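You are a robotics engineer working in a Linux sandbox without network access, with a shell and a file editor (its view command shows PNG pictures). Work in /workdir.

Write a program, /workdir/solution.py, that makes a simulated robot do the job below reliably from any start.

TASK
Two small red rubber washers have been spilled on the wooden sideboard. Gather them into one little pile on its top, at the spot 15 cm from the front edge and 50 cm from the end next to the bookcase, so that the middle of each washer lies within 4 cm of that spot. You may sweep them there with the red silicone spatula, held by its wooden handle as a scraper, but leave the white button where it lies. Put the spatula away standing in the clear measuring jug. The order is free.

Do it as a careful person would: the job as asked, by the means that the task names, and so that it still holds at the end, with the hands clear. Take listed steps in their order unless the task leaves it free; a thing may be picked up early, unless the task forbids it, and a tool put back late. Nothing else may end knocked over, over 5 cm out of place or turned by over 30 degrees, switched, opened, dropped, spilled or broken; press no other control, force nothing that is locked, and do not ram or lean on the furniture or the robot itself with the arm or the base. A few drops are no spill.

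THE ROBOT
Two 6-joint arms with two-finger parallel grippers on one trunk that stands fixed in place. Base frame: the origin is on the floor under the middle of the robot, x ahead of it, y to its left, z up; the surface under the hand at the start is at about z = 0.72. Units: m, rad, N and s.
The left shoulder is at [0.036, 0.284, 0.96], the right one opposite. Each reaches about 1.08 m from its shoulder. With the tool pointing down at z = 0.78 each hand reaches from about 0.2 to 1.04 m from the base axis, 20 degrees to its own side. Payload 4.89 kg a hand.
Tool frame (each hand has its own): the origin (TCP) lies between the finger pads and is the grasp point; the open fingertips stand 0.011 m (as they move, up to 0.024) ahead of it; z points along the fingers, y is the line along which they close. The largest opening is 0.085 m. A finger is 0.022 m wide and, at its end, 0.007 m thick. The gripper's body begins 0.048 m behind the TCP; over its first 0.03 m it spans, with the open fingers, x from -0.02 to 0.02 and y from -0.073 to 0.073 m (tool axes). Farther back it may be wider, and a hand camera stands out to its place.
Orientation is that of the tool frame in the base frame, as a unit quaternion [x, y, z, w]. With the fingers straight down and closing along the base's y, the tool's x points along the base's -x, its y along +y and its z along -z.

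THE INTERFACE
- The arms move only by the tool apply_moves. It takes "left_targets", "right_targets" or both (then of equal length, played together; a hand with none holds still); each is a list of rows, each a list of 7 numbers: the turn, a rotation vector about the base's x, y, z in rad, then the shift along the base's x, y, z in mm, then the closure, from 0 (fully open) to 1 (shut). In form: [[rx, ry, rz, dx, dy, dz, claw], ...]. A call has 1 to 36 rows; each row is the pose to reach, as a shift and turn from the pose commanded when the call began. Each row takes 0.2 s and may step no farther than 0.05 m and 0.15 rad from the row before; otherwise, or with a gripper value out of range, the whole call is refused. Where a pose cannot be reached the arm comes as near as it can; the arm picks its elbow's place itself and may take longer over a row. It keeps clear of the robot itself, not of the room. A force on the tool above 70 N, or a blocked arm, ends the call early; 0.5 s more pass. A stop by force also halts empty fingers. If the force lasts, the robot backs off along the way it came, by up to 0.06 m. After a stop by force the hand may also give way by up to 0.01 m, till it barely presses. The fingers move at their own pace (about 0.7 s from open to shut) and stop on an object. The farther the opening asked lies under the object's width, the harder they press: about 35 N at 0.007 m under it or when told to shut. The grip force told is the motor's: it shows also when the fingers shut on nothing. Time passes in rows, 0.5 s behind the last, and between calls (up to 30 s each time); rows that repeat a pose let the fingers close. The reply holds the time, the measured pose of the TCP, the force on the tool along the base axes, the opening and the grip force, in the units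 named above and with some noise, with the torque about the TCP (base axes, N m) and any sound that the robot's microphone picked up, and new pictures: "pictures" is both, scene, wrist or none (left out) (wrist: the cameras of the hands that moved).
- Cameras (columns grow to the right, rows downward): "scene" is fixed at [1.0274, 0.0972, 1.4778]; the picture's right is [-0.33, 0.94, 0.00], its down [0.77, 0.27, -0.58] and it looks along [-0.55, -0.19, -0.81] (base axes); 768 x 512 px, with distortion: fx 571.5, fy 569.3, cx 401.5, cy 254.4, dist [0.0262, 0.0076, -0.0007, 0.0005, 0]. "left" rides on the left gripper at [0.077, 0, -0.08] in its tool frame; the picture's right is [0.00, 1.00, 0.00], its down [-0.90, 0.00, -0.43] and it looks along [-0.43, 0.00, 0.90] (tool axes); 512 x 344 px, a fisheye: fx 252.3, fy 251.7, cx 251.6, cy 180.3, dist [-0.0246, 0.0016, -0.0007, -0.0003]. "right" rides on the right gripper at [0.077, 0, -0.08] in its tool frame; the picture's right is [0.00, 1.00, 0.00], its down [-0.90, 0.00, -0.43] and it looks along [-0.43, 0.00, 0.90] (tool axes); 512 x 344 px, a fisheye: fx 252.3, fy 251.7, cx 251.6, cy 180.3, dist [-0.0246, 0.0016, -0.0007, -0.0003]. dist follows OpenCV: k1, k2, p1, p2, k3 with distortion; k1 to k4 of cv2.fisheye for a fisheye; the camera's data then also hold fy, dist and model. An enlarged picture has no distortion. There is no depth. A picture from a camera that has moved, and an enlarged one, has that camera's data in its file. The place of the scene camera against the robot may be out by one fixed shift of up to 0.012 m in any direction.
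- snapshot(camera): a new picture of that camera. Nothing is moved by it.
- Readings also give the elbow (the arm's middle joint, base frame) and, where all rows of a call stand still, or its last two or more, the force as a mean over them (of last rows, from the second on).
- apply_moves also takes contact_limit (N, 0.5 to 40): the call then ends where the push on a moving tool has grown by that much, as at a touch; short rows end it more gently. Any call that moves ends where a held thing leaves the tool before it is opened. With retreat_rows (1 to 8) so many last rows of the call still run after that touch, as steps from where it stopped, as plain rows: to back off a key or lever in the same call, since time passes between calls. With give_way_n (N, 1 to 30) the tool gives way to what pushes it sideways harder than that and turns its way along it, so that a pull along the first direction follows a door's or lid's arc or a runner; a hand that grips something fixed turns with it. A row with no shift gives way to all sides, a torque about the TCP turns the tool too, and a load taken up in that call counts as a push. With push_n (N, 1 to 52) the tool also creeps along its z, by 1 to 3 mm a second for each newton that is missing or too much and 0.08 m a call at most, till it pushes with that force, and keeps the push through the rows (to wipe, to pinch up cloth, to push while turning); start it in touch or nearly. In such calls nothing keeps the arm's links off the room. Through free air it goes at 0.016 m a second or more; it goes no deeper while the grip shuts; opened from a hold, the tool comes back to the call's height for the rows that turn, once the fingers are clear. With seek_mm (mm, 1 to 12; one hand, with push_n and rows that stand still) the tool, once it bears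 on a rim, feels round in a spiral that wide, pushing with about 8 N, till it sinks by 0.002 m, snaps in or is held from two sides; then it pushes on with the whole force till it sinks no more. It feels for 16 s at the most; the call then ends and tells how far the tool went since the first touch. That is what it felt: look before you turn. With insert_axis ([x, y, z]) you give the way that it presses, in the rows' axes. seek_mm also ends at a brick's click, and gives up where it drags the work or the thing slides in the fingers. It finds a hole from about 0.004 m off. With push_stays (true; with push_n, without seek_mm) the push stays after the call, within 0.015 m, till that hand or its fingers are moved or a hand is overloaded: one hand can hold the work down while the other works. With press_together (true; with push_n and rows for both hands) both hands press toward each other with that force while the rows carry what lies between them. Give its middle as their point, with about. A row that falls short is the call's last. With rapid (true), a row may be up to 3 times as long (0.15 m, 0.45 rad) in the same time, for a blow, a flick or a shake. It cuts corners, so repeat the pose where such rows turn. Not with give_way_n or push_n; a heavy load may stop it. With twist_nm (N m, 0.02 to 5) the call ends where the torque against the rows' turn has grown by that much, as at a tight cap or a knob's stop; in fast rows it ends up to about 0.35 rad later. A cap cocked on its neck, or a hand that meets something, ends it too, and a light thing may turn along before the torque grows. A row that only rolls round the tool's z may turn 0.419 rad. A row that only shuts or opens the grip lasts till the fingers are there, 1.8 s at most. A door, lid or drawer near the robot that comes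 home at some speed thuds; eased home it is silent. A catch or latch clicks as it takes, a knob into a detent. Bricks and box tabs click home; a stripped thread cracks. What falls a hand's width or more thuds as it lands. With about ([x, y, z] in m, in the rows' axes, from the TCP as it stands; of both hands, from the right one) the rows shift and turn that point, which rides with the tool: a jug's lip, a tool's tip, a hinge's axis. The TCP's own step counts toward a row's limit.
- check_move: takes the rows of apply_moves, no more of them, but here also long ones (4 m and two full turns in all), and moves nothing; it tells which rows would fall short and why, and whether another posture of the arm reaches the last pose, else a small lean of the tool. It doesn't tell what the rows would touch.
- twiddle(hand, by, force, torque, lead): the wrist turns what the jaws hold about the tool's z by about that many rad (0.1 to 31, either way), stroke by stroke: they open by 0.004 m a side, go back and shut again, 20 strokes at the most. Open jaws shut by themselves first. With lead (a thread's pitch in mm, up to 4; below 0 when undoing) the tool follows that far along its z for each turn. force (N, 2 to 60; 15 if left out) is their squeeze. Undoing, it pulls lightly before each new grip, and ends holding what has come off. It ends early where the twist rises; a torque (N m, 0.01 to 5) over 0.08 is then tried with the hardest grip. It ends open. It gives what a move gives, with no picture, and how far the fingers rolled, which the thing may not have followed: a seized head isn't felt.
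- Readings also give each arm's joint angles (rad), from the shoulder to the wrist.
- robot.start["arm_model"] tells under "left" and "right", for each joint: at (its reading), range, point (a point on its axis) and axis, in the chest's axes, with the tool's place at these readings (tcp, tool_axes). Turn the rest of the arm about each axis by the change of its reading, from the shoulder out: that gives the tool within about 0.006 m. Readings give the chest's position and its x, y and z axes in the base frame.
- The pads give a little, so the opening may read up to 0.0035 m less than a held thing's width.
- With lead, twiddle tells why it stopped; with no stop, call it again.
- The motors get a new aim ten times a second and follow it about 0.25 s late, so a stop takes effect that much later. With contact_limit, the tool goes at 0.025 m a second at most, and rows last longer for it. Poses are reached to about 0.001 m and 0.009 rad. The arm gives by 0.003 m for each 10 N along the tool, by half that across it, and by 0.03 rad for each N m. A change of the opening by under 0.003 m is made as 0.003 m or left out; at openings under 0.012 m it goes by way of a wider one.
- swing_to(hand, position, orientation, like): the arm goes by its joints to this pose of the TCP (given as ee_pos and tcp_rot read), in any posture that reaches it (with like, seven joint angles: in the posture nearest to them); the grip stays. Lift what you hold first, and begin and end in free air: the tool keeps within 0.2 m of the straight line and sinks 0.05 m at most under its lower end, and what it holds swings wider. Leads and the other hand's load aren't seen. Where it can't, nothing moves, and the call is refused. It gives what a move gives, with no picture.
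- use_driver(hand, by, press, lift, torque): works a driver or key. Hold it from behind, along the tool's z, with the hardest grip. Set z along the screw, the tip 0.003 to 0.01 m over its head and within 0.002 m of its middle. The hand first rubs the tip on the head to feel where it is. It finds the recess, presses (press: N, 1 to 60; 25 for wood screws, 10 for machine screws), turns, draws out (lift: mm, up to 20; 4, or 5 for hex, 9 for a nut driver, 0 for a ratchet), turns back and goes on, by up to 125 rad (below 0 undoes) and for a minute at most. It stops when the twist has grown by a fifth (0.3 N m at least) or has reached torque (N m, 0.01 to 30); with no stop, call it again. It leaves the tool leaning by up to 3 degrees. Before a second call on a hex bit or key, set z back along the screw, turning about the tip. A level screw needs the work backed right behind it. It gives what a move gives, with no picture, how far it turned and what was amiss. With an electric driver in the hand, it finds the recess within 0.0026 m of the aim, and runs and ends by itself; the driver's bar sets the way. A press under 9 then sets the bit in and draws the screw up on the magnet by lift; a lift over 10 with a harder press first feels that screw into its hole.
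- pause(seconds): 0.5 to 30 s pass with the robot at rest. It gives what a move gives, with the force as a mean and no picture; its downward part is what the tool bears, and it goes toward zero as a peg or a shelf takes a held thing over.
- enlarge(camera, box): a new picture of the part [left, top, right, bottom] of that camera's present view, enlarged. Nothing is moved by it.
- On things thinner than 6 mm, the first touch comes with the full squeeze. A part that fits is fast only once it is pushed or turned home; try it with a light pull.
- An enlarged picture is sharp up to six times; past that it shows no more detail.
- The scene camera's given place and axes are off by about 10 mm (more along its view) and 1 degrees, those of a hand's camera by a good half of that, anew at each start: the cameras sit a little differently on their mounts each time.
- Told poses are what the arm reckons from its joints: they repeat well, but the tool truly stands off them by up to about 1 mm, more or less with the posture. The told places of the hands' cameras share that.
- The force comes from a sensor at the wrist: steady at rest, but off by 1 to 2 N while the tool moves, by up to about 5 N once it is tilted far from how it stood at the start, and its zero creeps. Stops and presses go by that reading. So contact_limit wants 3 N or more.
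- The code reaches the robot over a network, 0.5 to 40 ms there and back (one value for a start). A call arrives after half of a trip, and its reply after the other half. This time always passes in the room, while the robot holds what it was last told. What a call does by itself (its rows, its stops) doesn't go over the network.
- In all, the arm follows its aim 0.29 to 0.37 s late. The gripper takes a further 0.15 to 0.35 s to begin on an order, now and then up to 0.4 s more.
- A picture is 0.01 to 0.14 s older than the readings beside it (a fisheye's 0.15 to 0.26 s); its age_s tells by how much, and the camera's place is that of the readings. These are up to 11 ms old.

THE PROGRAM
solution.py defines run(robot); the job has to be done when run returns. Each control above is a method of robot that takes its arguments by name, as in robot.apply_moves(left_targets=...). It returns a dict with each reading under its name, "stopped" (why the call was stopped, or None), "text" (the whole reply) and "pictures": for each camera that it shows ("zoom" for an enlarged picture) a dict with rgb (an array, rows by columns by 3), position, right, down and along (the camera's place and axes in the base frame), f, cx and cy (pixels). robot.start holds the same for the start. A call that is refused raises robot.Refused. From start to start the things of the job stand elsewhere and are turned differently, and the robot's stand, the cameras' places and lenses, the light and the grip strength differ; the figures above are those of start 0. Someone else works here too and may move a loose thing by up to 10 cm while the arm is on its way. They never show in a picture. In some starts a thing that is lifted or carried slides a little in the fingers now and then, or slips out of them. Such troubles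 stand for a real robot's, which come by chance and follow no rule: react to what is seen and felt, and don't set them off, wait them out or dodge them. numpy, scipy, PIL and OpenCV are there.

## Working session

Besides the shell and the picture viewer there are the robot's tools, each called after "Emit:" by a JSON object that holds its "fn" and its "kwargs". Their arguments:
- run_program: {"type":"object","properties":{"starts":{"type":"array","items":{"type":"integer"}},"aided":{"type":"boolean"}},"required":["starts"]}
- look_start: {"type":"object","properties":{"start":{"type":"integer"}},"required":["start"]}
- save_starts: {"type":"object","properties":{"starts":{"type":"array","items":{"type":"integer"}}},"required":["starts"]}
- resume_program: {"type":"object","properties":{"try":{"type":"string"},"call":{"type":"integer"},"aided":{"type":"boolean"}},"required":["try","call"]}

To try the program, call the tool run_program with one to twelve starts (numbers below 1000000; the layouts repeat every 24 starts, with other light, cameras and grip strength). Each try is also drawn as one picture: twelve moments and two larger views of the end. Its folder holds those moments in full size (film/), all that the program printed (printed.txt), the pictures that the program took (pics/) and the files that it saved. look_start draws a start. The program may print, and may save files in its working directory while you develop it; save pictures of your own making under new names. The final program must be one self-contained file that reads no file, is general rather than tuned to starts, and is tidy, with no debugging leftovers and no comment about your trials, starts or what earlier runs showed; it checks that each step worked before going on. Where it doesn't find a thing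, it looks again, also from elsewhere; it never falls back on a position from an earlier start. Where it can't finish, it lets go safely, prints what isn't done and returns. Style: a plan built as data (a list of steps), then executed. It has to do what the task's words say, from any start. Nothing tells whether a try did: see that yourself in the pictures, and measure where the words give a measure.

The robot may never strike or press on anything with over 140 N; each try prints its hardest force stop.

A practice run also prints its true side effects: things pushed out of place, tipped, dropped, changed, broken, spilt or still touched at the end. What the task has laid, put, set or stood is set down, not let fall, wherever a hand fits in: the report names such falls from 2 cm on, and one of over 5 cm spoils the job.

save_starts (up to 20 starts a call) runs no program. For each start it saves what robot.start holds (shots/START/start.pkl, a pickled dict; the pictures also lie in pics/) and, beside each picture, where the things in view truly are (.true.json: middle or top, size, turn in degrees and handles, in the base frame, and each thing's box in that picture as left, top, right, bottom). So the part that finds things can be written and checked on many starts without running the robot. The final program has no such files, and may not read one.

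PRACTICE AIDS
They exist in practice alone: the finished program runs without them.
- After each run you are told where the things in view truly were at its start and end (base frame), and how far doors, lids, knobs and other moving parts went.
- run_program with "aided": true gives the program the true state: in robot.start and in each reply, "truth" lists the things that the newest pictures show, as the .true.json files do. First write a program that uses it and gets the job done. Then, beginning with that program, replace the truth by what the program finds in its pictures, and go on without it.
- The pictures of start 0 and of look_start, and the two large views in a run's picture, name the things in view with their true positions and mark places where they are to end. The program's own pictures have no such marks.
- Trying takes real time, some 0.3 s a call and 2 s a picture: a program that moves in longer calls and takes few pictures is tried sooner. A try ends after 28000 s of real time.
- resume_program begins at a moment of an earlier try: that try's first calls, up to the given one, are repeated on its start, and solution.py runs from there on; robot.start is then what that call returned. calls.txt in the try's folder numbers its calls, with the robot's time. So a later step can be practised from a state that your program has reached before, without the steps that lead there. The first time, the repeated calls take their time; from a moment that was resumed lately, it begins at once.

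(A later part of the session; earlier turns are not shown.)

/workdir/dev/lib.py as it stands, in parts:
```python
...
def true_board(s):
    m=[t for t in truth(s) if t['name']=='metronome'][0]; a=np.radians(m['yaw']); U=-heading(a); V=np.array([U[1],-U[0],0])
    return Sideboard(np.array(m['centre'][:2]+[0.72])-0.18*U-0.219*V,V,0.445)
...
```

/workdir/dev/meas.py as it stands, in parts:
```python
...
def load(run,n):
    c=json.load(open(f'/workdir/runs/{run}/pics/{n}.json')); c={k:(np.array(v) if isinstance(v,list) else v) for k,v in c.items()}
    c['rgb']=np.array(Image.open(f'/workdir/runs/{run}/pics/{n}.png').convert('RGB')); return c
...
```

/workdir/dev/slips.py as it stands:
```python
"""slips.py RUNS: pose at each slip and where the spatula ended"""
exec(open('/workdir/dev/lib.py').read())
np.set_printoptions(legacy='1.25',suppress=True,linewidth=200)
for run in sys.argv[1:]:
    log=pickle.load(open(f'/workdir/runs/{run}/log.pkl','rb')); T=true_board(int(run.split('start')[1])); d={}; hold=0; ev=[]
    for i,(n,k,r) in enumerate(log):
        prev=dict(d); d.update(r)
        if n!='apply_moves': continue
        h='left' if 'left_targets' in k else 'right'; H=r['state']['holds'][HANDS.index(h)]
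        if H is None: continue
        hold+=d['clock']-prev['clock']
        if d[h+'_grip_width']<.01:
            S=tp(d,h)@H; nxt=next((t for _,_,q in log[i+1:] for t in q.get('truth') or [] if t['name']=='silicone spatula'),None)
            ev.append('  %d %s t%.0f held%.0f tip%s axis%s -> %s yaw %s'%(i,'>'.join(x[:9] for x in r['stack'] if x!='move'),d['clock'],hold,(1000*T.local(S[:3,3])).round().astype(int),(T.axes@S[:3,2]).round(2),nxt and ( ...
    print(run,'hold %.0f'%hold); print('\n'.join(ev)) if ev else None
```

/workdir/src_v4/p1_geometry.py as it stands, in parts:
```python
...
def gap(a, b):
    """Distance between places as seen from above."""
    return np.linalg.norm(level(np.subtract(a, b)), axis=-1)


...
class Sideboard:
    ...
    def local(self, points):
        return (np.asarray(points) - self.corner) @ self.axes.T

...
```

Emit:
{"fn": "run_program", "kwargs": {"starts": [77,78,79,82,85,87,91,92,94,95,96,99], "aided": true}}

```text
start 77: the program ran to its end; ended at 326 s after 176 calls; force stops 0; side effects: none; picture: runs/030_start77/film.png
truly, at the start (base frame, m): tap washer middle [0.358, -0.393, 0.722], turned 2.0 degrees; teak sideboard top top [0.936, -0.016, 0.72], turned -135.0 degrees; tap washer middle [0.568, -0.187, 0.722], turned 105.0 degrees; silicone spatula middle [0.773, -0.107, 0.726], turned 113.0 degrees; water jug top [0.906, 0.023, 0.724], turned 106.0 degrees; metronome rod middle [0.451, -0.409, 0.855], turned to 0.0 degrees (shut -32.0, open 32.0); metronome middle [0.495, -0.453, 0.825], turned -135.0 degrees; metronome catch middle [0.445, -0.403, 0.782], slid to 0.0 (shut 0.0, open 0.04); coat button middle [0.625, -0.436, 0.722], turned 45.0 degrees; metronome key middle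 [0.441, -0.506, 0.75], turned to 0.0 degrees (shut 0.0, open 360.0); measuring jug middle [0.902, 0.037, 0.792], turned 106.0 degrees; top teak sideboard drawer middle [0.516, -0.341, 0.597], slid to 0.0 (shut 0.0, open 0.338)
truly, at the end (base frame, m): tap washer middle [0.663, -0.191, 0.722], turned -12.0 degrees; teak sideboard top top [0.936, -0.016, 0.72], turned -135.0 degrees; tap washer middle [0.683, -0.175, 0.722], turned 108.0 degrees; silicone spatula middle [0.865, 0.019, 0.844], turned 4.0 degrees; water jug top [0.906, 0.023, 0.724], turned 106.0 degrees
truly, parts that move: metronome rod turns from -32 (shut) to 32 (open) degrees: 0 at the start, 0 to 0 on the way, 0 at the end; metronome catch slides from 0 (shut) to 40 (open) mm: 0 at the start, 0 to 0 on the way, 0 at the end; metronome key turns from 0 (shut) to 360 (open) degrees: 0 at the start, 0 to 0 on the way, 0 at the end; top teak sideboard drawer slides from 0 (shut) to 338 (open) mm: 0 at the start, 0 to 0 on the way, 0 at the end; record player tone arm turns from 0 (shut) to 44 (open) degrees: 0 at the start, 0 to 0 on the way, 0 at the end; right teak sideboard door turns from 0 (shut) to 108 (open) degrees: 0 at the start, 0 to 0 on the way, 0 at the end; middle teak sideboard drawer slides from 0 (shut) to 338 (open) mm: 0 at the start, 0 to 0 on the way, 0 at the end
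Trying to sweep the washers together at the spot: the spatula slipped out of the fingers.
Trying to take the spatula by its handle: the spatula slipped out of the fingers.
Trying to take the spatula by its handle: the spatula slipped out of the fingers.
Done: the washers lie at the spot
Done: the spatula stands in the jug
Done: the hands are clear

start 78: the program ran to its end; ended at 174 s after 90 calls; force stops 0; side effects: none; picture: runs/030_start78/film.png
truly, at the start (base frame, m): tap washer middle [0.624, -0.161, 0.722], turned 22.0 degrees; teak sideboard top top [1.006, 0.054, 0.72], turned -135.0 degrees; tap washer middle [0.678, -0.098, 0.722], turned 41.0 degrees; silicone spatula middle [0.931, -0.086, 0.726], turned 106.0 degrees; water jug top [1.004, 0.171, 0.724], turned 102.0 degrees; metronome rod middle [0.522, -0.338, 0.855], turned to 0.0 degrees (shut -32.0, open 32.0); metronome middle [0.566, -0.382, 0.825], turned -135.0 degrees; metronome catch middle [0.516, -0.332, 0.782], slid to 0.0 (shut 0.0, open 0.04); coat button middle [0.737, -0.323, 0.722], turned 45.0 degrees; measuring jug middle [1.001, 0.185, 0.792], turned 102.0 degrees; top teak sideboard drawer middle [0.587, -0.271, 0.597], slid to 0.0 (shut 0.0, open 0.338)
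truly, at the end (base frame, m): tap washer middle [0.729, -0.101, 0.722], turned 20.0 degrees; teak sideboard top top [1.006, 0.054, 0.72], turned -135.0 degrees; tap washer middle [0.755, -0.103, 0.722], turned 43.0 degrees; silicone spatula middle [0.965, 0.161, 0.843], turned 15.0 degrees; book middle [0.374, -0.651, 1.216], turned -135.0 degrees; book middle [0.364, -0.675, 1.215], turned -135.0 degrees; book middle [0.346, -0.685, 1.219], turned -135.0 degrees
truly, parts that move: metronome rod turns from -32 (shut) to 32 (open) degrees: 0 at the start, 0 to 0 on the way, 0 at the end; metronome catch slides from 0 (shut) to 40 (open) mm: 0 at the start, 0 to 0 on the way, 0 at the end; top teak sideboard drawer slides from 0 (shut) to 338 (open) mm: 0 at the start, 0 to 0 on the way, 0 at the end; metronome key turns from 0 (shut) to 360 (open) degrees: 0 at the start, 0 to 0 on the way, 0 at the end; right teak sideboard door turns from 0 (shut) to 108 (open) degrees: 0 at the start, 0 to 0 on the way, 0 at the end; middle teak sideboard drawer slides from 0 (shut) to 338 (open) mm: 0 at the start, 0 to 0 on the way, 0 at the end; record player tone arm turns from 0 (shut) to 44 (open) degrees: 0 at the start, 0 to 0 on the way, 0 at the end
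Done: the washers lie at the spot
Done: the spatula stands in the jug
Done: the hands are clear

start 79: the program ran to its end; ended at 176 s after 93 calls; force stops 0; side effects: none; picture: runs/030_start79/film.png
truly, at the start (base frame, m): tap washer middle [0.63, -0.131, 0.722], turned 75.0 degrees; teak sideboard top top [1.006, 0.054, 0.72], turned -135.0 degrees; tap washer middle [0.699, -0.082, 0.722], turned 163.0 degrees; silicone spatula middle [0.87, -0.096, 0.726], turned 39.0 degrees; water jug top [0.815, 0.097, 0.724], turned -65.0 degrees; metronome rod middle [0.522, -0.338, 0.855], turned to 0.0 degrees (shut -32.0, open 32.0); metronome middle [0.566, -0.382, 0.825], turned -135.0 degrees; metronome catch middle [0.516, -0.332, 0.782], slid to 0.0 (shut 0.0, open 0.04); measuring jug middle [0.821, 0.083, 0.792], turned -65.0 degrees; coat button middle [0.74, -0.32, 0.722], turned 45.0 degrees; top teak sideboard drawer middle [0.587, -0.271, 0.597], slid to 0.0 (shut 0.0, open 0.338)
truly, at the end (base frame, m): tap washer middle [0.73, -0.091, 0.722], turned 77.0 degrees; teak sideboard top top [1.006, 0.054, 0.72], turned -135.0 degrees; tap washer middle [0.753, -0.1, 0.722], turned 155.0 degrees; silicone spatula middle [0.78, 0.07, 0.848], turned 34.0 degrees; book middle [0.374, -0.651, 1.216], turned -135.0 degrees; book middle [0.364, -0.675, 1.215], turned -135.0 degrees; book middle [0.346, -0.685, 1.219], turned -135.0 degrees
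truly, parts that move: metronome rod turns from -32 (shut) to 32 (open) degrees: 0 at the start, 0 to 0 on the way, 0 at the end; metronome catch slides from 0 (shut) to 40 (open) mm: 0 at the start, 0 to 0 on the way, 0 at the end; top teak sideboard drawer slides from 0 (shut) to 338 (open) mm: 0 at the start, 0 to 0 on the way, 0 at the end; metronome key turns from 0 (shut) to 360 (open) degrees: 0 at the start, 0 to 0 on the way, 0 at the end; right teak sideboard door turns from 0 (shut) to 108 (open) degrees: 0 at the start, 0 to 0 on the way, 0 at the end; middle teak sideboard drawer slides from 0 (shut) to 338 (open) mm: 0 at the start, 0 to 0 on the way, 0 at the end
Done: the washers lie at the spot
Done: the spatula stands in the jug
Done: the hands are clear

start 82: the program ran to its end; ended at 172 s after 92 calls; force stops 0; side effects: tap washer tipped; picture: runs/030_start82/film.png
truly, at the start (base frame, m): tap washer middle [0.629, -0.149, 0.722], turned 45.0 degrees; teak sideboard top top [1.006, 0.054, 0.72], turned -135.0 degrees; tap washer middle [0.733, -0.06, 0.722], turned -97.0 degrees; silicone spatula middle [1.002, 0.003, 0.726], turned -123.0 degrees; water jug top [1.069, 0.295, 0.724], turned -55.0 degrees; metronome rod middle [0.522, -0.338, 0.855], turned to 0.0 degrees (shut -32.0, open 32.0); metronome middle [0.566, -0.382, 0.825], turned -135.0 degrees; metronome catch middle [0.516, -0.332, 0.782], slid to 0.0 (shut 0.0, open 0.04); metronome key middle [0.512, -0.436, 0.75], turned to 0.0 degrees (shut 0.0, open 360.0); coat button middle [0.827, -0.234, 0.722], turned 45.0 degrees; top teak sideboard drawer middle [0.587, -0.271, 0.597], slid to 0.0 (shut 0.0, open 0.338)
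truly, at the end (base frame, m): 
truly, parts that move: metronome rod turns from -32 (shut) to 32 (open) degrees: 0 at the start, 0 to 0 on the way, 0 at the end; metronome catch slides from 0 (shut) to 40 (open) mm: 0 at the start, 0 to 0 on the way, 0 at the end; metronome key turns from 0 (shut) to 360 (open) degrees: 0 at the start, 0 to 0 on the way, 0 at the end; top teak sideboard drawer slides from 0 (shut) to 338 (open) mm: 0 at the start, 0 to 0 on the way, 0 at the end; record player tone arm turns from 0 (shut) to 44 (open) degrees: 0 at the start, 0 to 0 on the way, 0 at the end; right teak sideboard door turns from 0 (shut) to 108 (open) degrees: 0 at the start, 0 to 0 on the way, 0 at the end
Done: the washers lie at the spot
Done: the spatula stands in the jug
Done: the hands are clear

start 85: the program ran to its end; ended at 189 s after 114 calls; force stops 0; side effects: bowl scraper on the floor; picture: runs/030_start85/film.png
truly, at the start (base frame, m): tap washer middle [0.354, -0.402, 0.722], turned 130.0 degrees; teak sideboard top top [0.971, 0.019, 0.72], turned -135.0 degrees; tap washer middle [0.628, -0.13, 0.722], turned 93.0 degrees; silicone spatula middle [0.732, -0.073, 0.726], turned -45.0 degrees; water jug top [0.938, 0.105, 0.724], turned -115.0 degrees; metronome rod middle [0.486, -0.373, 0.855], turned to 0.0 degrees (shut -32.0, open 32.0); metronome middle [0.53, -0.417, 0.825], turned -135.0 degrees; metronome catch middle [0.481, -0.368, 0.782], slid to 0.0 (shut 0.0, open 0.04); coat button middle [0.665, -0.395, 0.722], turned 45.0 degrees; metronome key middle [0.476, -0.471, 0.75], turned to 0.0 degrees (shut 0.0, open 360.0); top teak sideboard drawer middle [0.551, -0.306, 0.597], slid to 0.0 (shut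 0.0, open 0.338); measuring jug middle [0.931, 0.091, 0.792], turned -115.0 degrees
truly, at the end (base frame, m): tap washer middle [0.354, -0.402, 0.722], turned 130.0 degrees; teak sideboard top top [0.971, 0.019, 0.72], turned -135.0 degrees; tap washer middle [0.628, -0.13, 0.722], turned 93.0 degrees; silicone spatula middle [0.45, 0.021, 0.006], turned -66.0 degrees; water jug top [0.938, 0.105, 0.724], turned -115.0 degrees; book middle [0.338, -0.687, 1.216], turned -135.0 degrees
truly, parts that move: metronome rod turns from -32 (shut) to 32 (open) degrees: 0 at the start, 0 to 0 on the way, 0 at the end; metronome catch slides from 0 (shut) to 40 (open) mm: 0 at the start, 0 to 0 on the way, 0 at the end; metronome key turns from 0 (shut) to 360 (open) degrees: 0 at the start, 0 to 0 on the way, 0 at the end; top teak sideboard drawer slides from 0 (shut) to 338 (open) mm: 0 at the start, 0 to 0 on the way, 0 at the end; record player tone arm turns from 0 (shut) to 44 (open) degrees: 0 at the start, 0 to 0 on the way, 0 at the end; right teak sideboard door turns from 0 (shut) to 108 (open) degrees: 0 at the start, 0 to 0 on the way, 0 at the end; middle teak sideboard drawer slides from 0 (shut) to 338 (open) mm: 0 at the start, 0 to 0 on the way, 0 at the end
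Trying to take the spatula by its handle: the spatula slipped out of the fingers.
Trying to sweep the washers together at the spot: the spatula slipped out of the fingers.
Not done: the washers lie at the spot
Not done: the spatula stands in the jug
Done: the hands are clear

start 87: the program ran to its end; ended at 186 s after 109 calls; force stops 0; side effects: tap washer tipped; tap washer tipped; picture: runs/030_start87/film.png
truly, at the start (base frame, m): tap washer middle [0.558, -0.193, 0.722], turned -141.0 degrees; teak sideboard top top [0.936, -0.016, 0.72], turned -135.0 degrees; tap washer middle [0.809, 0.058, 0.722], turned 106.0 degrees; silicone spatula middle [0.739, -0.08, 0.726], turned -44.0 degrees; water jug top [0.988, -0.005, 0.724], turned -66.0 degrees; metronome rod middle [0.451, -0.409, 0.855], turned to 0.0 degrees (shut -32.0, open 32.0); metronome middle [0.495, -0.453, 0.825], turned -135.0 degrees; metronome catch middle [0.445, -0.403, 0.782], slid to 0.0 (shut 0.0, open 0.04); coat button middle [0.688, -0.373, 0.722], turned 45.0 degrees; top teak sideboard drawer middle [0.516, -0.341, 0.597], slid to 0.0 (shut 0.0, open 0.338)
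truly, at the end (base frame, m): tap washer middle [0.668, -0.186, 0.722], turned -17.0 degrees; teak sideboard top top [0.936, -0.016, 0.72], turned -135.0 degrees; tap washer middle [0.676, -0.163, 0.722], turned 161.0 degrees; silicone spatula middle [0.947, -0.005, 0.844], turned 5.0 degrees; water jug top [0.988, -0.005, 0.724], turned -66.0 degrees
truly, parts that move: metronome rod turns from -32 (shut) to 32 (open) degrees: 0 at the start, 0 to 0 on the way, 0 at the end; metronome catch slides from 0 (shut) to 40 (open) mm: 0 at the start, 0 to 0 on the way, 0 at the end; top teak sideboard drawer slides from 0 (shut) to 338 (open) mm: 0 at the start, 0 to 0 on the way, 0 at the end; record player tone arm turns from 0 (shut) to 44 (open) degrees: 0 at the start, 0 to 0 on the way, 0 at the end; metronome key turns from 0 (shut) to 360 (open) degrees: 0 at the start, 0 to 0 on the way, 0 at the end; right teak sideboard door turns from 0 (shut) to 108 (open) degrees: 0 at the start, 0 to 0 on the way, 0 at the end
Done: the washers lie at the spot
Done: the spatula stands in the jug
Done: the hands are clear

start 91: the program ran to its end; ended at 192 s after 118 calls; force stops 0; side effects: none; picture: runs/030_start91/film.png
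truly, at the start (base frame, m): tap washer middle [0.522, -0.236, 0.722], turned -63.0 degrees; teak sideboard top top [1.006, 0.054, 0.72], turned -135.0 degrees; tap washer middle [0.765, 0.004, 0.722], turned 67.0 degrees; silicone spatula middle [0.94, 0.139, 0.726], turned -56.0 degrees; water jug top [1.066, 0.242, 0.724], turned -16.0 degrees; metronome rod middle [0.522, -0.338, 0.855], turned to 0.0 degrees (shut -32.0, open 32.0); metronome middle [0.566, -0.382, 0.825], turned -135.0 degrees; metronome catch middle [0.516, -0.332, 0.782], slid to 0.0 (shut 0.0, open 0.04); coat button middle [0.826, -0.235, 0.722], turned 45.0 degrees; top teak sideboard drawer middle [0.587, -0.271, 0.597], slid to 0.0 (shut 0.0, open 0.338)
truly, at the end (base frame, m): tap washer middle [0.738, -0.118, 0.722], turned -61.0 degrees; teak sideboard top top [1.006, 0.054, 0.72], turned -135.0 degrees; tap washer middle [0.751, -0.098, 0.722], turned 67.0 degrees; silicone spatula middle [1.029, 0.229, 0.842], turned 21.0 degrees; water jug top [1.066, 0.242, 0.724], turned -16.0 degrees; book middle [0.374, -0.651, 1.216], turned -135.0 degrees; book middle [0.364, -0.675, 1.215], turned -135.0 degrees; book middle [0.346, -0.685, 1.219], turned -135.0 degrees
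truly, parts that move: metronome rod turns from -32 (shut) to 32 (open) degrees: 0 at the start, 0 to 0 on the way, 0 at the end; metronome catch slides from 0 (shut) to 40 (open) mm: 0 at the start, 0 to 0 on the way, 0 at the end; top teak sideboard drawer slides from 0 (shut) to 338 (open) mm: 0 at the start, 0 to 0 on the way, 0 at the end; metronome key turns from 0 (shut) to 360 (open) degrees: 0 at the start, 0 to 0 on the way, 0 at the end; right teak sideboard door turns from 0 (shut) to 108 (open) degrees: 0 at the start, 0 to 0 on the way, 0 at the end; record player tone arm turns from 0 (shut) to 44 (open) degrees: 0 at the start, 0 to 0 on the way, 0 at the end
Done: the washers lie at the spot
Done: the spatula stands in the jug
Done: the hands are clear

start 92: the program ran to its end; ended at 250 s after 141 calls; force stops 0; side effects: water jug tipped; spilled 348 ml or g; water jug was pushed out of place; something was spilt; picture: runs/030_start92/film.png
truly, at the start (base frame, m): tap washer middle [0.505, -0.274, 0.722], turned -40.0 degrees; teak sideboard top top [0.971, 0.019, 0.72], turned -135.0 degrees; tap washer middle [0.683, -0.085, 0.722], turned -67.0 degrees; silicone spatula middle [0.782, -0.201, 0.726], turned -131.0 degrees; water jug top [1.049, 0.21, 0.724], turned 154.0 degrees; metronome rod middle [0.486, -0.373, 0.855], turned to 0.0 degrees (shut -32.0, open 32.0); metronome middle [0.53, -0.417, 0.825], turned -135.0 degrees; metronome catch middle [0.481, -0.368, 0.782], slid to 0.0 (shut 0.0, open 0.04); coat button middle [0.651, -0.41, 0.722], turned 45.0 degrees; metronome key middle [0.476, -0.471, 0.75], turned to 0.0 degrees (shut 0.0, open 360.0); top teak sideboard drawer middle [0.551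, -0.306, 0.597], slid to 0.0 (shut 0.0, open 0.338)
truly, at the end (base frame, m): tap washer middle [0.704, -0.158, 0.722], turned -44.0 degrees; teak sideboard top top [0.971, 0.019, 0.72], turned -135.0 degrees; tap washer middle [0.719, -0.131, 0.722], turned -60.0 degrees; silicone spatula middle [0.879, 0.249, 0.724], turned -59.0 degrees; water jug top [1.091, 0.148, 0.77], turned 86.0 degrees; book middle [0.338, -0.687, 1.216], turned -135.0 degrees
truly, parts that move: metronome rod turns from -32 (shut) to 32 (open) degrees: 0 at the start, 0 to 0 on the way, 0 at the end; metronome catch slides from 0 (shut) to 40 (open) mm: 0 at the start, 0 to 0 on the way, 0 at the end; metronome key turns from 0 (shut) to 360 (open) degrees: 0 at the start, 0 to 0 on the way, 0 at the end; top teak sideboard drawer slides from 0 (shut) to 338 (open) mm: 0 at the start, 0 to 0 on the way, 0 at the end; record player tone arm turns from 0 (shut) to 44 (open) degrees: 0 at the start, 0 to 0 on the way, 0 at the end; middle teak sideboard drawer slides from 0 (shut) to 338 (open) mm: 0 at the start, 0 to 0 on the way, 0 at the end; right teak sideboard door turns from 0 (shut) to 108 (open) degrees: 0 at the start, 0 to 0 on the way, -0 at the end
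Trying to sweep the washers together at the spot: the spatula slipped out of the fingers.
Trying to take the spatula by its handle: the spatula slipped out of the fingers.
Trying to stand the spatula in the jug: there is no free way for the left arm.
Trying to stand the spatula in the jug: there is no free way for the left arm.
Trying to stand the spatula in the jug: there is no free way for the left arm.
Trying to stand the spatula in the jug: there is no free way for the left arm.
Trying to stand the spatula in the jug: there is no free way for the left arm.
Trying to stand the spatula in the jug: there is no free way for the left arm.
Trying to stand the spatula in the jug: there is no free way for the left arm.
Done: the washers lie at the spot
Done: the spatula stands in the jug
Done: the hands are clear

start 94: the program ran to its end; ended at 195 s after 116 calls; force stops 0; side effects: bowl scraper on the floor; picture: runs/030_start94/film.png
truly, at the start (base frame, m): tap washer middle [0.347, -0.456, 0.722], turned 109.0 degrees; teak sideboard top top [0.971, 0.019, 0.72], turned -135.0 degrees; tap washer middle [0.626, -0.15, 0.722], turned -26.0 degrees; silicone spatula middle [0.851, -0.178, 0.726], turned 81.0 degrees; water jug top [1.024, 0.044, 0.724], turned -118.0 degrees; metronome rod middle [0.486, -0.373, 0.855], turned to 0.0 degrees (shut -32.0, open 32.0); metronome catch middle [0.481, -0.368, 0.782], slid to 0.0 (shut 0.0, open 0.04); metronome middle [0.53, -0.417, 0.825], turned -135.0 degrees; metronome key middle [0.476, -0.471, 0.75], turned to 0.0 degrees (shut 0.0, open 360.0); coat button middle [0.691, -0.369, 0.722], turned 45.0 degrees; top teak sideboard drawer middle [0.551, -0.306, 0.597], slid to 0.0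 (shut 0.0, open 0.338); measuring jug middle [1.017, 0.031, 0.792], turned -118.0 degrees
truly, at the end (base frame, m): tap washer middle [0.347, -0.456, 0.722], turned 109.0 degrees; teak sideboard top top [0.971, 0.019, 0.72], turned -135.0 degrees; tap washer middle [0.626, -0.15, 0.722], turned -26.0 degrees; silicone spatula middle [0.666, 0.284, 0.006], turned 139.0 degrees; water jug top [1.024, 0.044, 0.724], turned -118.0 degrees; book middle [0.338, -0.687, 1.216], turned -135.0 degrees
truly, parts that move: metronome rod turns from -32 (shut) to 32 (open) degrees: 0 at the start, 0 to 0 on the way, 0 at the end; metronome catch slides from 0 (shut) to 40 (open) mm: 0 at the start, 0 to 0 on the way, 0 at the end; metronome key turns from 0 (shut) to 360 (open) degrees: 0 at the start, 0 to 0 on the way, 0 at the end; top teak sideboard drawer slides from 0 (shut) to 338 (open) mm: 0 at the start, 0 to 0 on the way, 0 at the end; record player tone arm turns from 0 (shut) to 44 (open) degrees: 0 at the start, 0 to 0 on the way, 0 at the end; right teak sideboard door turns from 0 (shut) to 108 (open) degrees: 0 at the start, 0 to 0 on the way, 0 at the end
Trying to take the spatula by its handle: the spatula slipped out of the fingers.
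Trying to sweep the washers together at the spot: the spatula slipped out of the fingers.
Not done: the washers lie at the spot
Not done: the spatula stands in the jug
Done: the hands are clear

start 95: the program ran to its end; ended at 176 s after 105 calls; force stops 0; side effects: none; picture: runs/030_start95/film.png
truly, at the start (base frame, m): tap washer middle [0.549, -0.229, 0.722], turned 45.0 degrees; teak sideboard top top [1.042, 0.09, 0.72], turned -135.0 degrees; tap washer middle [0.762, -0.016, 0.722], turned 45.0 degrees; silicone spatula middle [0.714, -0.093, 0.726], turned 130.0 degrees; water jug top [0.934, 0.153, 0.724], turned 34.0 degrees; metronome rod middle [0.557, -0.303, 0.855], turned to 0.0 degrees (shut -32.0, open 32.0); metronome catch middle [0.551, -0.297, 0.782], slid to 0.0 (shut 0.0, open 0.04); metronome middle [0.601, -0.347, 0.825], turned -135.0 degrees; metronome key middle [0.547, -0.401, 0.75], turned to 0.0 degrees (shut 0.0, open 360.0); coat button middle [0.747, -0.313, 0.722], turned 45.0 degrees; top teak sideboard drawer middle [0.622, -0.236, 0.597], slid to 0.0 (shut 0.0, open 0.338)
truly, at the end (base frame, m): tap washer middle [0.778, -0.089, 0.722], turned 43.0 degrees; teak sideboard top top [1.042, 0.09, 0.72], turned -135.0 degrees; tap washer middle [0.787, -0.058, 0.722], turned 52.0 degrees; silicone spatula middle [0.897, 0.122, 0.845], turned 42.0 degrees; water jug top [0.934, 0.153, 0.724], turned 34.0 degrees; book middle [0.409, -0.616, 1.216], turned -135.0 degrees; book middle [0.399, -0.639, 1.215], turned -135.0 degrees; book middle [0.381, -0.65, 1.219], turned -135.0 degrees; book middle [0.368, -0.67, 1.21], turned -135.0 degrees; book middle [0.341, -0.69, 1.208], turned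 -135.0 degrees
truly, parts that move: metronome rod turns from -32 (shut) to 32 (open) degrees: 0 at the start, 0 to 0 on the way, 0 at the end; metronome catch slides from 0 (shut) to 40 (open) mm: 0 at the start, 0 to 0 on the way, 0 at the end; metronome key turns from 0 (shut) to 360 (open) degrees: 0 at the start, 0 to 0 on the way, 0 at the end; top teak sideboard drawer slides from 0 (shut) to 338 (open) mm: 0 at the start, 0 to 0 on the way, 0 at the end; middle teak sideboard drawer slides from 0 (shut) to 338 (open) mm: 0 at the start, 0 to 0 on the way, 0 at the end
Done: the washers lie at the spot
Done: the spatula stands in the jug
Done: the hands are clear

start 96: the program ran to its end; ended at 203 s after 108 calls; force stops 0; side effects: none; picture: runs/030_start96/film.png
truly, at the start (base frame, m): tap washer middle [0.567, -0.197, 0.722], turned -36.0 degrees; teak sideboard top top [0.971, 0.019, 0.72], turned -135.0 degrees; tap washer middle [0.638, -0.115, 0.722], turned -48.0 degrees; silicone spatula middle [0.798, -0.167, 0.726], turned -122.0 degrees; water jug top [0.73, -0.022, 0.724], turned 47.0 degrees; metronome rod middle [0.486, -0.373, 0.855], turned to 0.0 degrees (shut -32.0, open 32.0); metronome middle [0.53, -0.417, 0.825], turned -135.0 degrees; metronome catch middle [0.481, -0.368, 0.782], slid to 0.0 (shut 0.0, open 0.04); coat button middle [0.682, -0.378, 0.722], turned 45.0 degrees; metronome key middle [0.476, -0.471, 0.75], turned to 0.0 degrees (shut 0.0, open 360.0); measuring jug middle [0.74, -0.011, 0.792], turned 47.0 degrees; top teak sideboard drawer middle [0.551, -0.306, 0.597], slid to 0.0 (shut 0.0, open 0.338)
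truly, at the end (base frame, m): tap washer middle [0.706, -0.146, 0.722], turned -59.0 degrees; teak sideboard top top [0.971, 0.019, 0.72], turned -135.0 degrees; tap washer middle [0.717, -0.122, 0.722], turned -27.0 degrees; silicone spatula middle [0.692, -0.038, 0.843], turned 25.0 degrees; book middle [0.338, -0.687, 1.216], turned -135.0 degrees
truly, parts that move: metronome rod turns from -32 (shut) to 32 (open) degrees: 0 at the start, 0 to 0 on the way, 0 at the end; metronome catch slides from 0 (shut) to 40 (open) mm: 0 at the start, 0 to 0 on the way, 0 at the end; metronome key turns from 0 (shut) to 360 (open) degrees: 0 at the start, 0 to 0 on the way, 0 at the end; top teak sideboard drawer slides from 0 (shut) to 338 (open) mm: 0 at the start, 0 to 0 on the way, 0 at the end; record player tone arm turns from 0 (shut) to 44 (open) degrees: 0 at the start, 0 to 0 on the way, 0 at the end; middle teak sideboard drawer slides from 0 (shut) to 338 (open) mm: 0 at the start, 0 to 0 on the way, 0 at the end
Done: the washers lie at the spot
Done: the spatula stands in the jug
Done: the hands are clear

start 99: the program ran to its end; ended at 223 s after 129 calls; force stops 0; side effects: none; picture: runs/030_start99/film.png
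truly, at the start (base frame, m): tap washer middle [0.364, -0.415, 0.722], turned -102.0 degrees; teak sideboard top top [0.971, 0.019, 0.72], turned -135.0 degrees; tap washer middle [0.626, -0.173, 0.722], turned -67.0 degrees; silicone spatula middle [0.737, -0.072, 0.726], turned 134.0 degrees; water jug top [1.051, 0.141, 0.724], turned -151.0 degrees; metronome rod middle [0.486, -0.373, 0.855], turned to 0.0 degrees (shut -32.0, open 32.0); metronome middle [0.53, -0.417, 0.825], turned -135.0 degrees; metronome catch middle [0.481, -0.368, 0.782], slid to 0.0 (shut 0.0, open 0.04); coat button middle [0.668, -0.393, 0.722], turned 45.0 degrees; top teak sideboard drawer middle [0.551, -0.306, 0.597], slid to 0.0 (shut 0.0, open 0.338)
truly, at the end (base frame, m): tap washer middle [0.702, -0.15, 0.722], turned -134.0 degrees; teak sideboard top top [0.971, 0.019, 0.72], turned -135.0 degrees; tap washer middle [0.719, -0.13, 0.722], turned -65.0 degrees; silicone spatula middle [1.011, 0.141, 0.843], turned 0.0 degrees; water jug top [1.051, 0.141, 0.724], turned -151.0 degrees; book middle [0.338, -0.687, 1.216], turned -135.0 degrees
truly, parts that move: metronome rod turns from -32 (shut) to 32 (open) degrees: 0 at the start, 0 to 0 on the way, 0 at the end; metronome catch slides from 0 (shut) to 40 (open) mm: 0 at the start, 0 to 0 on the way, 0 at the end; top teak sideboard drawer slides from 0 (shut) to 338 (open) mm: 0 at the start, 0 to 0 on the way, 0 at the end; record player tone arm turns from 0 (shut) to 44 (open) degrees: 0 at the start, 0 to 0 on the way, 0 at the end; right teak sideboard door turns from 0 (shut) to 108 (open) degrees: 0 at the start, 0 to 0 on the way, 0 at the end; middle teak sideboard drawer slides from 0 (shut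) to 338 (open) mm: 0 at the start, 0 to 0 on the way, 0 at the end; metronome key turns from 0 (shut) to 360 (open) degrees: 0 at the start, 0 to 0 on the way, 0 at the end
Done: the washers lie at the spot
Done: the spatula stands in the jug
Done: the hands are clear
```

```bash
cd /workdir; export OMP_NUM_THREADS=1; python3 dev/slips.py 030_start77 030_start85 030_start92 030_start94 | cut -c1-170; python3 dev/pushes.py 030_start82 030_start87 | cut -c1-150
```

```text
030_start77 hold 173
  60 sweep t112 held50 tip[438 128   0] axis[ 0.18  0.07 -0.98] -> [284  70   7] yaw -21
  72 take_spat>lay_down>travel t134 held55 tip[487   6  41] axis[ 0.85 -0.53 -0.  ] -> [353  65   7] yaw 6
  98 take_spat>pick_up t185 held70 tip[601 178  43] axis[0.02 1.   0.  ] -> [599  44   7] yaw -89
030_start85 hold 13
  38 take_spat>pick_up t73 held8 tip[575 178  43] axis[-0.    1.    0.01] -> [577  44   7] yaw -91
  52 sweep>travel t102 held13 tip[515 128  33] axis[-0.05  0.79 -0.61] -> [ 433 -147 -713] yaw -111
030_start92 hold 117
  52 sweep>look_at>travel t103 held29 tip[439  97  24] axis[ 0.02 -0.11 -0.99] -> [398 254   7] yaw 72
  63 take_spat>pick_up t119 held31 tip[442 131  41] axis[ 0.32 -0.95 -0.  ] -> [399 259   6] yaw 71
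030_start94 hold 21
  25 take_spat>lay_down>travel t54 held4 tip[603  54  42] axis[-0.02 -1.    0.  ] -> [596 199   6] yaw 73
  54 sweep>travel t109 held21 tip[541 143  33] axis[-0.05  0.82 -0.56] -> [ 772 -181 -713] yaw 94
82 46 F tilt -6 b len 38 before  29/ -1 after  13/ -3 F [-0.5  0.7 -1. ] dz 0.4 
82 56 F tilt -6 b len 24 before  31/ -2 after  18/ -1 F [ 0.5  0.2 -1.1] dz 0.1 : the force on the tool changed by as much as w
82 66 F tilt 11 f len 50 before  27/ -2 after  17/ -3 F [-0.1 -0.6 -0.8] dz 0.8 
82 69   tilt 11 f len 40 before  18/ -3 after  22/ -9 F [-0.2  1.2  0.2] dz -0.4 
82 72   tilt  9 f len 44 before  29/ -7 after nan/nan F [ 0.4 -1.7  0. ] dz 0.3 
87 43 F tilt -6 b len 48 before  31/ -2 after  16/ -4 F [ 0.   0.2 -0.5] dz 0.9 
87 46   tilt -6 b len 35 before  18/ -4 after  15/ -5 F [ 0.2 -0.1  0. ] dz -0.7 
87 49   tilt -7 b len 13 before  18/ -5 after  20/ -6 F [0.3 0.2 0. ] dz 0.5 : the force on the tool changed by as much as w
87 57 F tilt 11 b len 46 before  30/  1 after  15/  1 F [ 0.5 -0.4 -1. ] dz 0.8 
87 65 F tilt 11 f len 56 before  27/  1 after  19/ -2 F [-0.2  0.1 -1.2] dz 0.3 
87 68   tilt 11 f len 49 before  20/ -2 after  14/ -2 F [-0.3  0.  -0.1] dz 0.3 
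87 71   tilt 10 f len 45 before  18/ -2 after  15/ -5 F [ 0.1 -0.3 -0.1] dz 0.1 
87 74   tilt 11 f len 41 before  15/ -4 after nan/nan F [0.2 0.5 0.7] dz -0.1 
87 82 F tilt 11 f len 43 before  -4/ -6 after  47/ -2 F [ 0.4  0.1 -1.5] dz 0.4 
87 85   tilt 11 f len 33 before -46/ -6 after  15/ -3 F [ 0.4 -0.3 -0.2] dz 0.2 
87 88   tilt 11 f len 30 before  15/ -4 after  14/ -7 F [-0.1  0.2 -0.1] dz -0.2 
```

View /workdir/runs/030_start92/film.png

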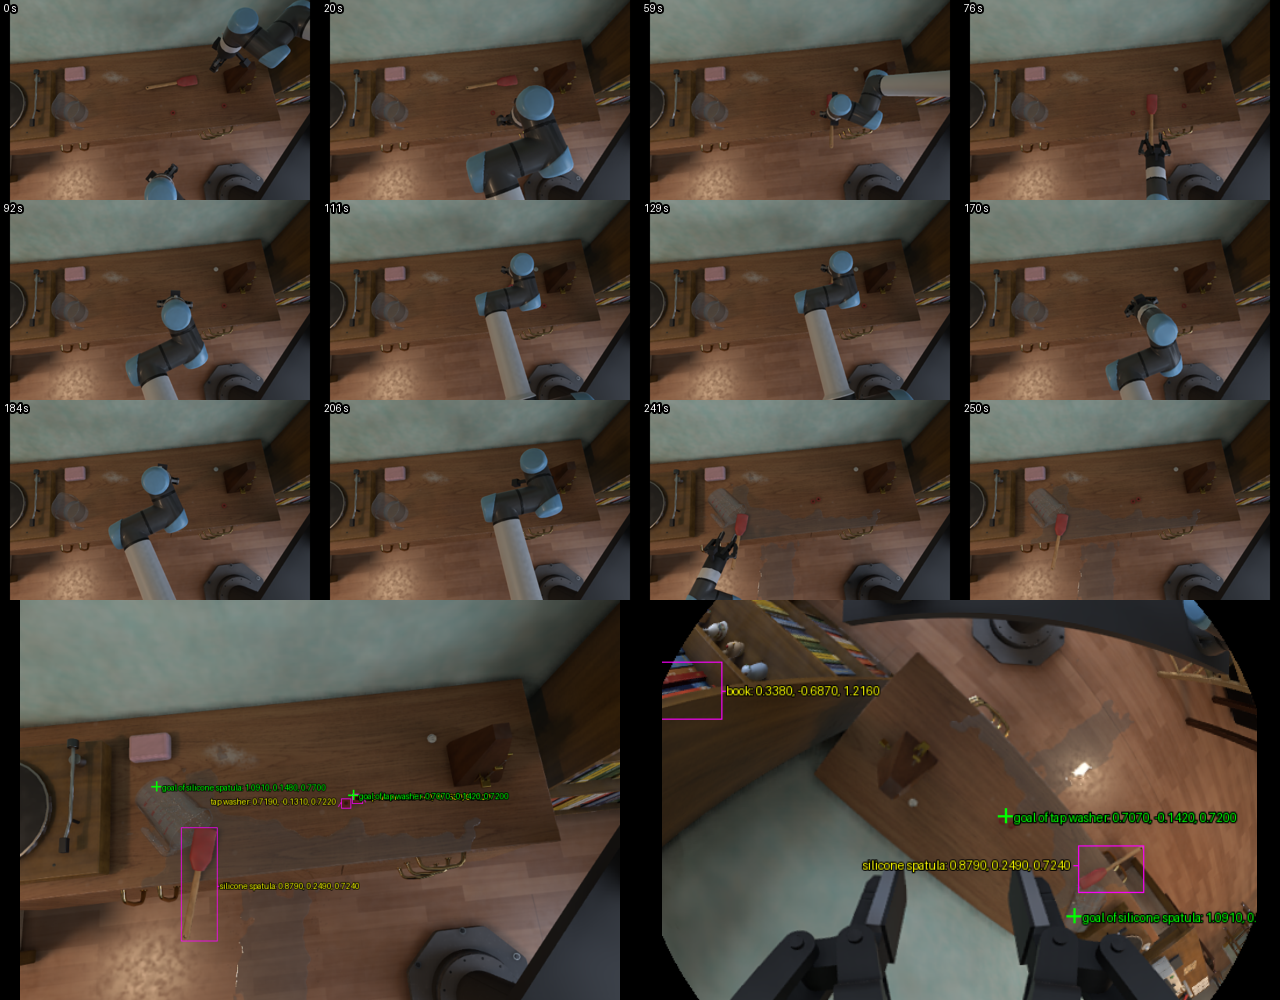

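```bash
cd /workdir; cat dev/show.py | cut -c1-300; OMP_NUM_THREADS=1 python3 dev/show.py 030_start92 108 142 | cut -c1-210
```

```text
"""show.py RUN [from to]: one line per call"""
exec(open('/workdir/dev/lib.py').read())
np.set_printoptions(legacy='1.25',suppress=True,linewidth=200)
run=sys.argv[1]; log=pickle.load(open(f'/workdir/runs/{run}/log.pkl','rb')); T=true_board(int(run.split('start')[1])); d={}
a,b=(list(map(int,sys.argv[2:4]))+[0,999][len(sys.argv)-2:])[:2]
for i,(n,k,r) in enumerate(log):
    d.update(r)
    if not a<=i<=b or i==0: continue
    st='>'.join(x[:9] for x in r['stack'] if x not in('<listcomp>','move'))
    if n=='snapshot':
        if k['camera']=='scene': continue
        sp=[t for t in r.get('truth') or [] if t['name']=='silicone spatula']; h=k['camera']; H=log[min(i+2,len(log)-1)][2]['state']['holds'][HANDS.index(h)]; s=''
        if sp and H is not None:
            c=carry(np.linalg.inv(tp(d,h)),np.array([sp[0]['centre']]))[0]; s='mid true %s est %s'%((1000*c).round(),(1000*(H[:3,3]-.133*H[:3,2])).round())
        print(i,st,h[0],s)
    else:
        h='left' if 'left_targets' in k else 'right'; P=tp(d,h); H=r['state']['holds'][HANDS.index(h)]
        print(i,st,h[0],'t%.0f'%d['clock'],(1000*T.local(P[:3,3])).round().astype(int),'' if H is None else 'tip%s'%(1000*T.local((P@H)[:3,3])).round().astype(int),'w%.0f'%(1000*d[h+'_grip_width']),'F%.0f'%np.linalg.norm(d[h+'_force']),(r['stopped'] or '')[:SL] if (SL:=int(sys.argv[4]) if len(sys.ar
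108 sweep l t198 [249  97 220] tip[288 105   0] w17 F1 
109 sweep>look l mid true [39.  0. 80.] est [40.  1. 81.]
111 sweep l t202 [293 106 220] tip[332 114   1] w17 F1 
112 sweep>look l mid true [39. -0. 80.] est [40.  1. 81.]
114 sweep l t206 [332 119 220] tip[370 127   0] w17 F1 
115 sweep>look l mid true [39.  0. 80.] est [40.  1. 81.]
117 sweep l t210 [370 126 220] tip[408 133   0] w17 F1 
118 sweep>look l mid true [37.  1. 81.] est [38.  1. 82.]
120 sweep l t214 [411 137 220] tip[445 143  -1] w17 F0 
121 sweep>look l mid true [37.  0. 81.] est [39.  1. 81.]
123 sweep l t218 [442 139 220] tip[477 147   0] w17 F1 
124 sweep>look l mid true [37. -0. 81.] est [38.  1. 82.]
126 sweep l t220 [434 137 242] tip[467 144  21] w17 F1 
127 stand_in_>travel l t225 [843 107 373] tip[913 142 164] w17 F2 
128 stand_in_>travel l t227 [922 107 379] tip[992 143 170] w17 F2 
129 stand_in_>look l mid true [33. -0. 81.] est [33.  0. 80.]
131 put_down>lay_down>travel l t234 [923 -38  44] tip[855 171  42] w17 F2 
132 put_down>lay_down l t236 [923 -38  25] tip[856 170  27] w17 F5 stopped in row
133 put_down>lay_down>open_to l t238 [924 -39  24]  w46 F3 
134 put_down>lay_down l t239 [923 -38  54]  w46 F2 
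135 put_down>lay_down>look_at>travel l t241 [909   4 111]  w46 F2 
136 put_down>lay_down>look_at>look l 
138 clear_han>look_at>travel l t244 [615  93  90]  w46 F3 
139 clear_han>look_at>look l 
141 clear_han>park l t250 [ 592 -363  660]  w46 F1 
```

```bash
cd /workdir; cat dev/rec.py | cut -c1-300; OMP_NUM_THREADS=1 python3 - <<'E'
exec(open('/workdir/dev/lib.py').read())
np.set_printoptions(legacy='1.25',suppress=True,linewidth=200)
log=pickle.load(open('runs/030_start92/log.pkl','rb')); T=true_board(92); last=None
print('true jug',(1000*T.local([1.049,.21,.724])).round())
for i,(n,k,r) in enumerate(log):
    s=r.get('state')
    if not s: continue
    R=s['room'] if 'room' in s else s
    j=R.get('jug') if isinstance(R,dict) else R.jug
    jh=R.get('jug_handle') if isinstance(R,dict) else R.jug_handle
    if j is not None and (last is None or gap(j,last)>.003): print(i,r['stack'][:2],(1000*T.local(j)).round(),jh and round(np.degrees(jh))); last=j
E
ls runs/030_start92/pics | tail -14
```

```text
import pickle as _pickle, copy as _copy, sys as _sys
class _Recorder:
    def __init__(self, robot):
        self._robot, self.start, self.Refused, self.log = robot, robot.start, robot.Refused, [('start', {}, self._pack(robot.start))]
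    def _pack(self, r):
        r = dict(r); r.pop('text', None)
        r['pictures'] = {c: dict(p, rgb=cv2.imencode('.png', p['rgb'])[1]) for c, p in (r.get('pictures') or {}).items()}
        f, stack = _sys._getframe(2), []
        while f and f.f_code.co_name != 'run':
            stack.append(f.f_code.co_name)
            if f.f_code.co_name == 'call': job = f.f_locals['self']; r['state'] = _copy.deepcopy(dict({k: v for k, v in vars(job.room).items() if k != 'board'}, board=job.room.board and vars(job.room.board), errors=job.errors, holds=[h.hold for h in job.hands]))
            f = f.f_back
        r['stack'] = [n for n in stack[::-1] if n not in ('call', '_play', '_find_way', 'view')]
        return r
    def __getattr__(self, name):
        def call(**k):
            r = getattr(self._robot, name)(**k); self.log.append((name, k, self._pack(r))); return r
        return call
_run = run
def run(robot):
    rec = _Recorder(robot)
    try:
        _run(rec)
    finally:
        _pickle.dump(rec.log, open('log.pkl', 'wb'))
true jug [990. 143.   4.]
16 ['take_spatula', 'pick_up'] [992. 141.   0.] 159
131 ['put_down', 'lay_down'] [986. 324.   0.] None
141 ['clear_hands', 'park'] [991. 356.   0.] None
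146_scene.json
146_scene.png
150_left.json
150_left.png
151_scene.json
151_scene.png
158_left.json
158_left.png
159_scene.json
159_scene.png
161_left.json
161_left.png
162_scene.json
162_scene.png
```

```bash
cd /workdir; ls runs/030_start92/pics | grep png | tail -12 | tr '\n' ' '; tail -42 runs/030_start92/calls.txt | cut -c1-100 | sed -n 12,36p; python3 -c "
from PIL import Image
import glob
f=sorted(glob.glob('runs/030_start92/pics/*.png'))[-6:-4]; print(f)
a,b=[Image.open(x) for x in f]; W=Image.new('RGB',(1280,512)); W.paste(a,(0,0)); W.paste(b,(512,0)); W.save('/tmp/v.png')"; sed -n '/^def jug_solid/,/^def red_in_jug/p' src/p2_vision.py | head -150
```

```text
139_left.png 140_scene.png 142_left.png 143_scene.png 145_left.png 146_scene.png 150_left.png 151_scene.png 158_left.png 159_scene.png 161_left.png 162_scene.png 111 201.7 s apply_moves
112 201.7 s snapshot
113 201.7 s snapshot
114 205.9 s apply_moves
115 205.9 s snapshot
116 206.0 s snapshot
117 209.6 s apply_moves
118 209.6 s snapshot
119 209.6 s snapshot
120 214.1 s apply_moves
121 214.1 s snapshot
122 214.1 s snapshot
123 218.1 s apply_moves
124 218.1 s snapshot
125 218.1 s snapshot
126 220.4 s apply_moves
127 225.4 s apply_moves
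128 227.3 s apply_moves
129 227.3 s snapshot
130 227.3 s snapshot
131 234.2 s apply_moves
132 236.2 s apply_moves
133 237.6 s apply_moves
134 239.2 s apply_moves
135 240.7 s apply_moves
['runs/030_start92/pics/150_left.png', 'runs/030_start92/pics/151_scene.png']
def jug_solid():
    """The part with the water in it, which shows better than the clear wall above it."""
    return Solid(jug_corners(JUG_WATER), GREY / 0.25, ((0.02, 0.04), (0.05, 0.04), (0.10, 0.04)))


def metronome_solid(board):
    square = np.array([(1, 1, 0), (1, -1, 0), (-1, -1, 0), (-1, 1, 0)]) @ board.axes
    corners = np.vstack([METRONOME_HALF_FOOT * square, METRONOME_HALF_TOP * square + METRONOME_HEIGHT * UP])
    return Solid(corners, -LIGHT / 0.5, ((0.01, 0.045), (0.07, 0.035), (0.14, 0.02)))


def fit_solid(views, solid, foot, stages=((7, 0.008), (3, 0.002))):
    """The foot's place near this one where the outline fits best, and how well, from 0 to 1."""
    match = 0
    for width, step in stages:
        outlines = [silhouette(view, foot + solid.corners) for view in views]

        def score(shifts):
            shifts = np.pad(shifts, ((0, 0), (0, 1)))[:, None]
            fits = [np.clip(view.contrast(outline + shifts, solid.weights, width), -0.3, 1)
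                    for view, outline in zip(views, outlines)]
            return mean_seen(np.stack(fits), (0, -1), 70)

        shift, match = climb(score, (0, 0), (step, step), 2)
        foot = foot + np.append(shift, 0)
    return foot, match


def find_solid(views, board, solid, near=None):
    """The best place for the thing on the top, or near this place, and how well it fits there."""
    cell, layers = 0.006, []
    for view in views:
        wood = wood_colour(view, board)
        for height, radius in solid.core:
            colour = (view.sample(top_cells(board, cell, height)) - wood) @ solid.weights
            layers.append(smooth(np.clip(colour, -1, 2), ring(0, radius, cell)))
    cells = top_cells(board, cell)
    filled = mean_seen(np.sqrt(np.maximum(layers, 0)), 0, len(solid.core))
    filled[board.inset(cells) < 0.035] = 0
    if near is not None:
        filled[gap(cells, near) > MOVED_AT_MOST] = 0
    fits = [fit_solid(views, solid, cells[index]) for index in peaks(filled, 0.3, 11, 6)]
    return max(fits, key=lambda fit: fit[1], default=(None, 0))


def jug_handle_line(foot, angle):
    """Points down the middle of the jug's handle when it points this way."""
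    radius = np.array([0.072, 0.085, 0.097, 0.100, 0.100, 0.100, 0.100])
    height = np.array([0.125, 0.125, 0.118, 0.100, 0.080, 0.062, 0.045])
    return foot + radius[:, None] * heading(angle)[..., None, :] + height[:, None] * UP


def find_jug_handle(views, foot):
    """The way that the jug's handle points, or None where the pictures don't tell."""
    angles = np.radians(np.arange(0, 360, 3.0))
    lines, body, standing_out = jug_handle_line(foot, angles), jug_corners(JUG_HEIGHT) + foot, []
    for view in views:
        rim = view.project(silhouette(view, body))
        rim = cv2.convexHull(np.nan_to_num(rim).astype(np.float32))
        pixels = view.project(lines)
        free = [[cv2.pointPolygonTest(rim, tuple(p), True) < -2 for p in line] for line in pixels.tolist()]
        grey = np.where(free, view.colour_at(pixels) @ GREY, np.nan)
        beside = np.fmax(np.roll(grey, 4, 0), np.roll(grey, -4, 0))
        standing_out.append(np.clip(grey - beside, -0.05, 0.15))
    score = ndimage.uniform_filter1d(mean_seen(np.stack(standing_out), (0, -1), 10), 3, mode='wrap')
    best = np.argmax(score)
    others = score[np.cos(angles - angles[best]) < 0.9]
    return angles[best] if score[best] > max(0.025, 1.6 * others.max()) else None


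def red_in_jug(view, board, foot):
```

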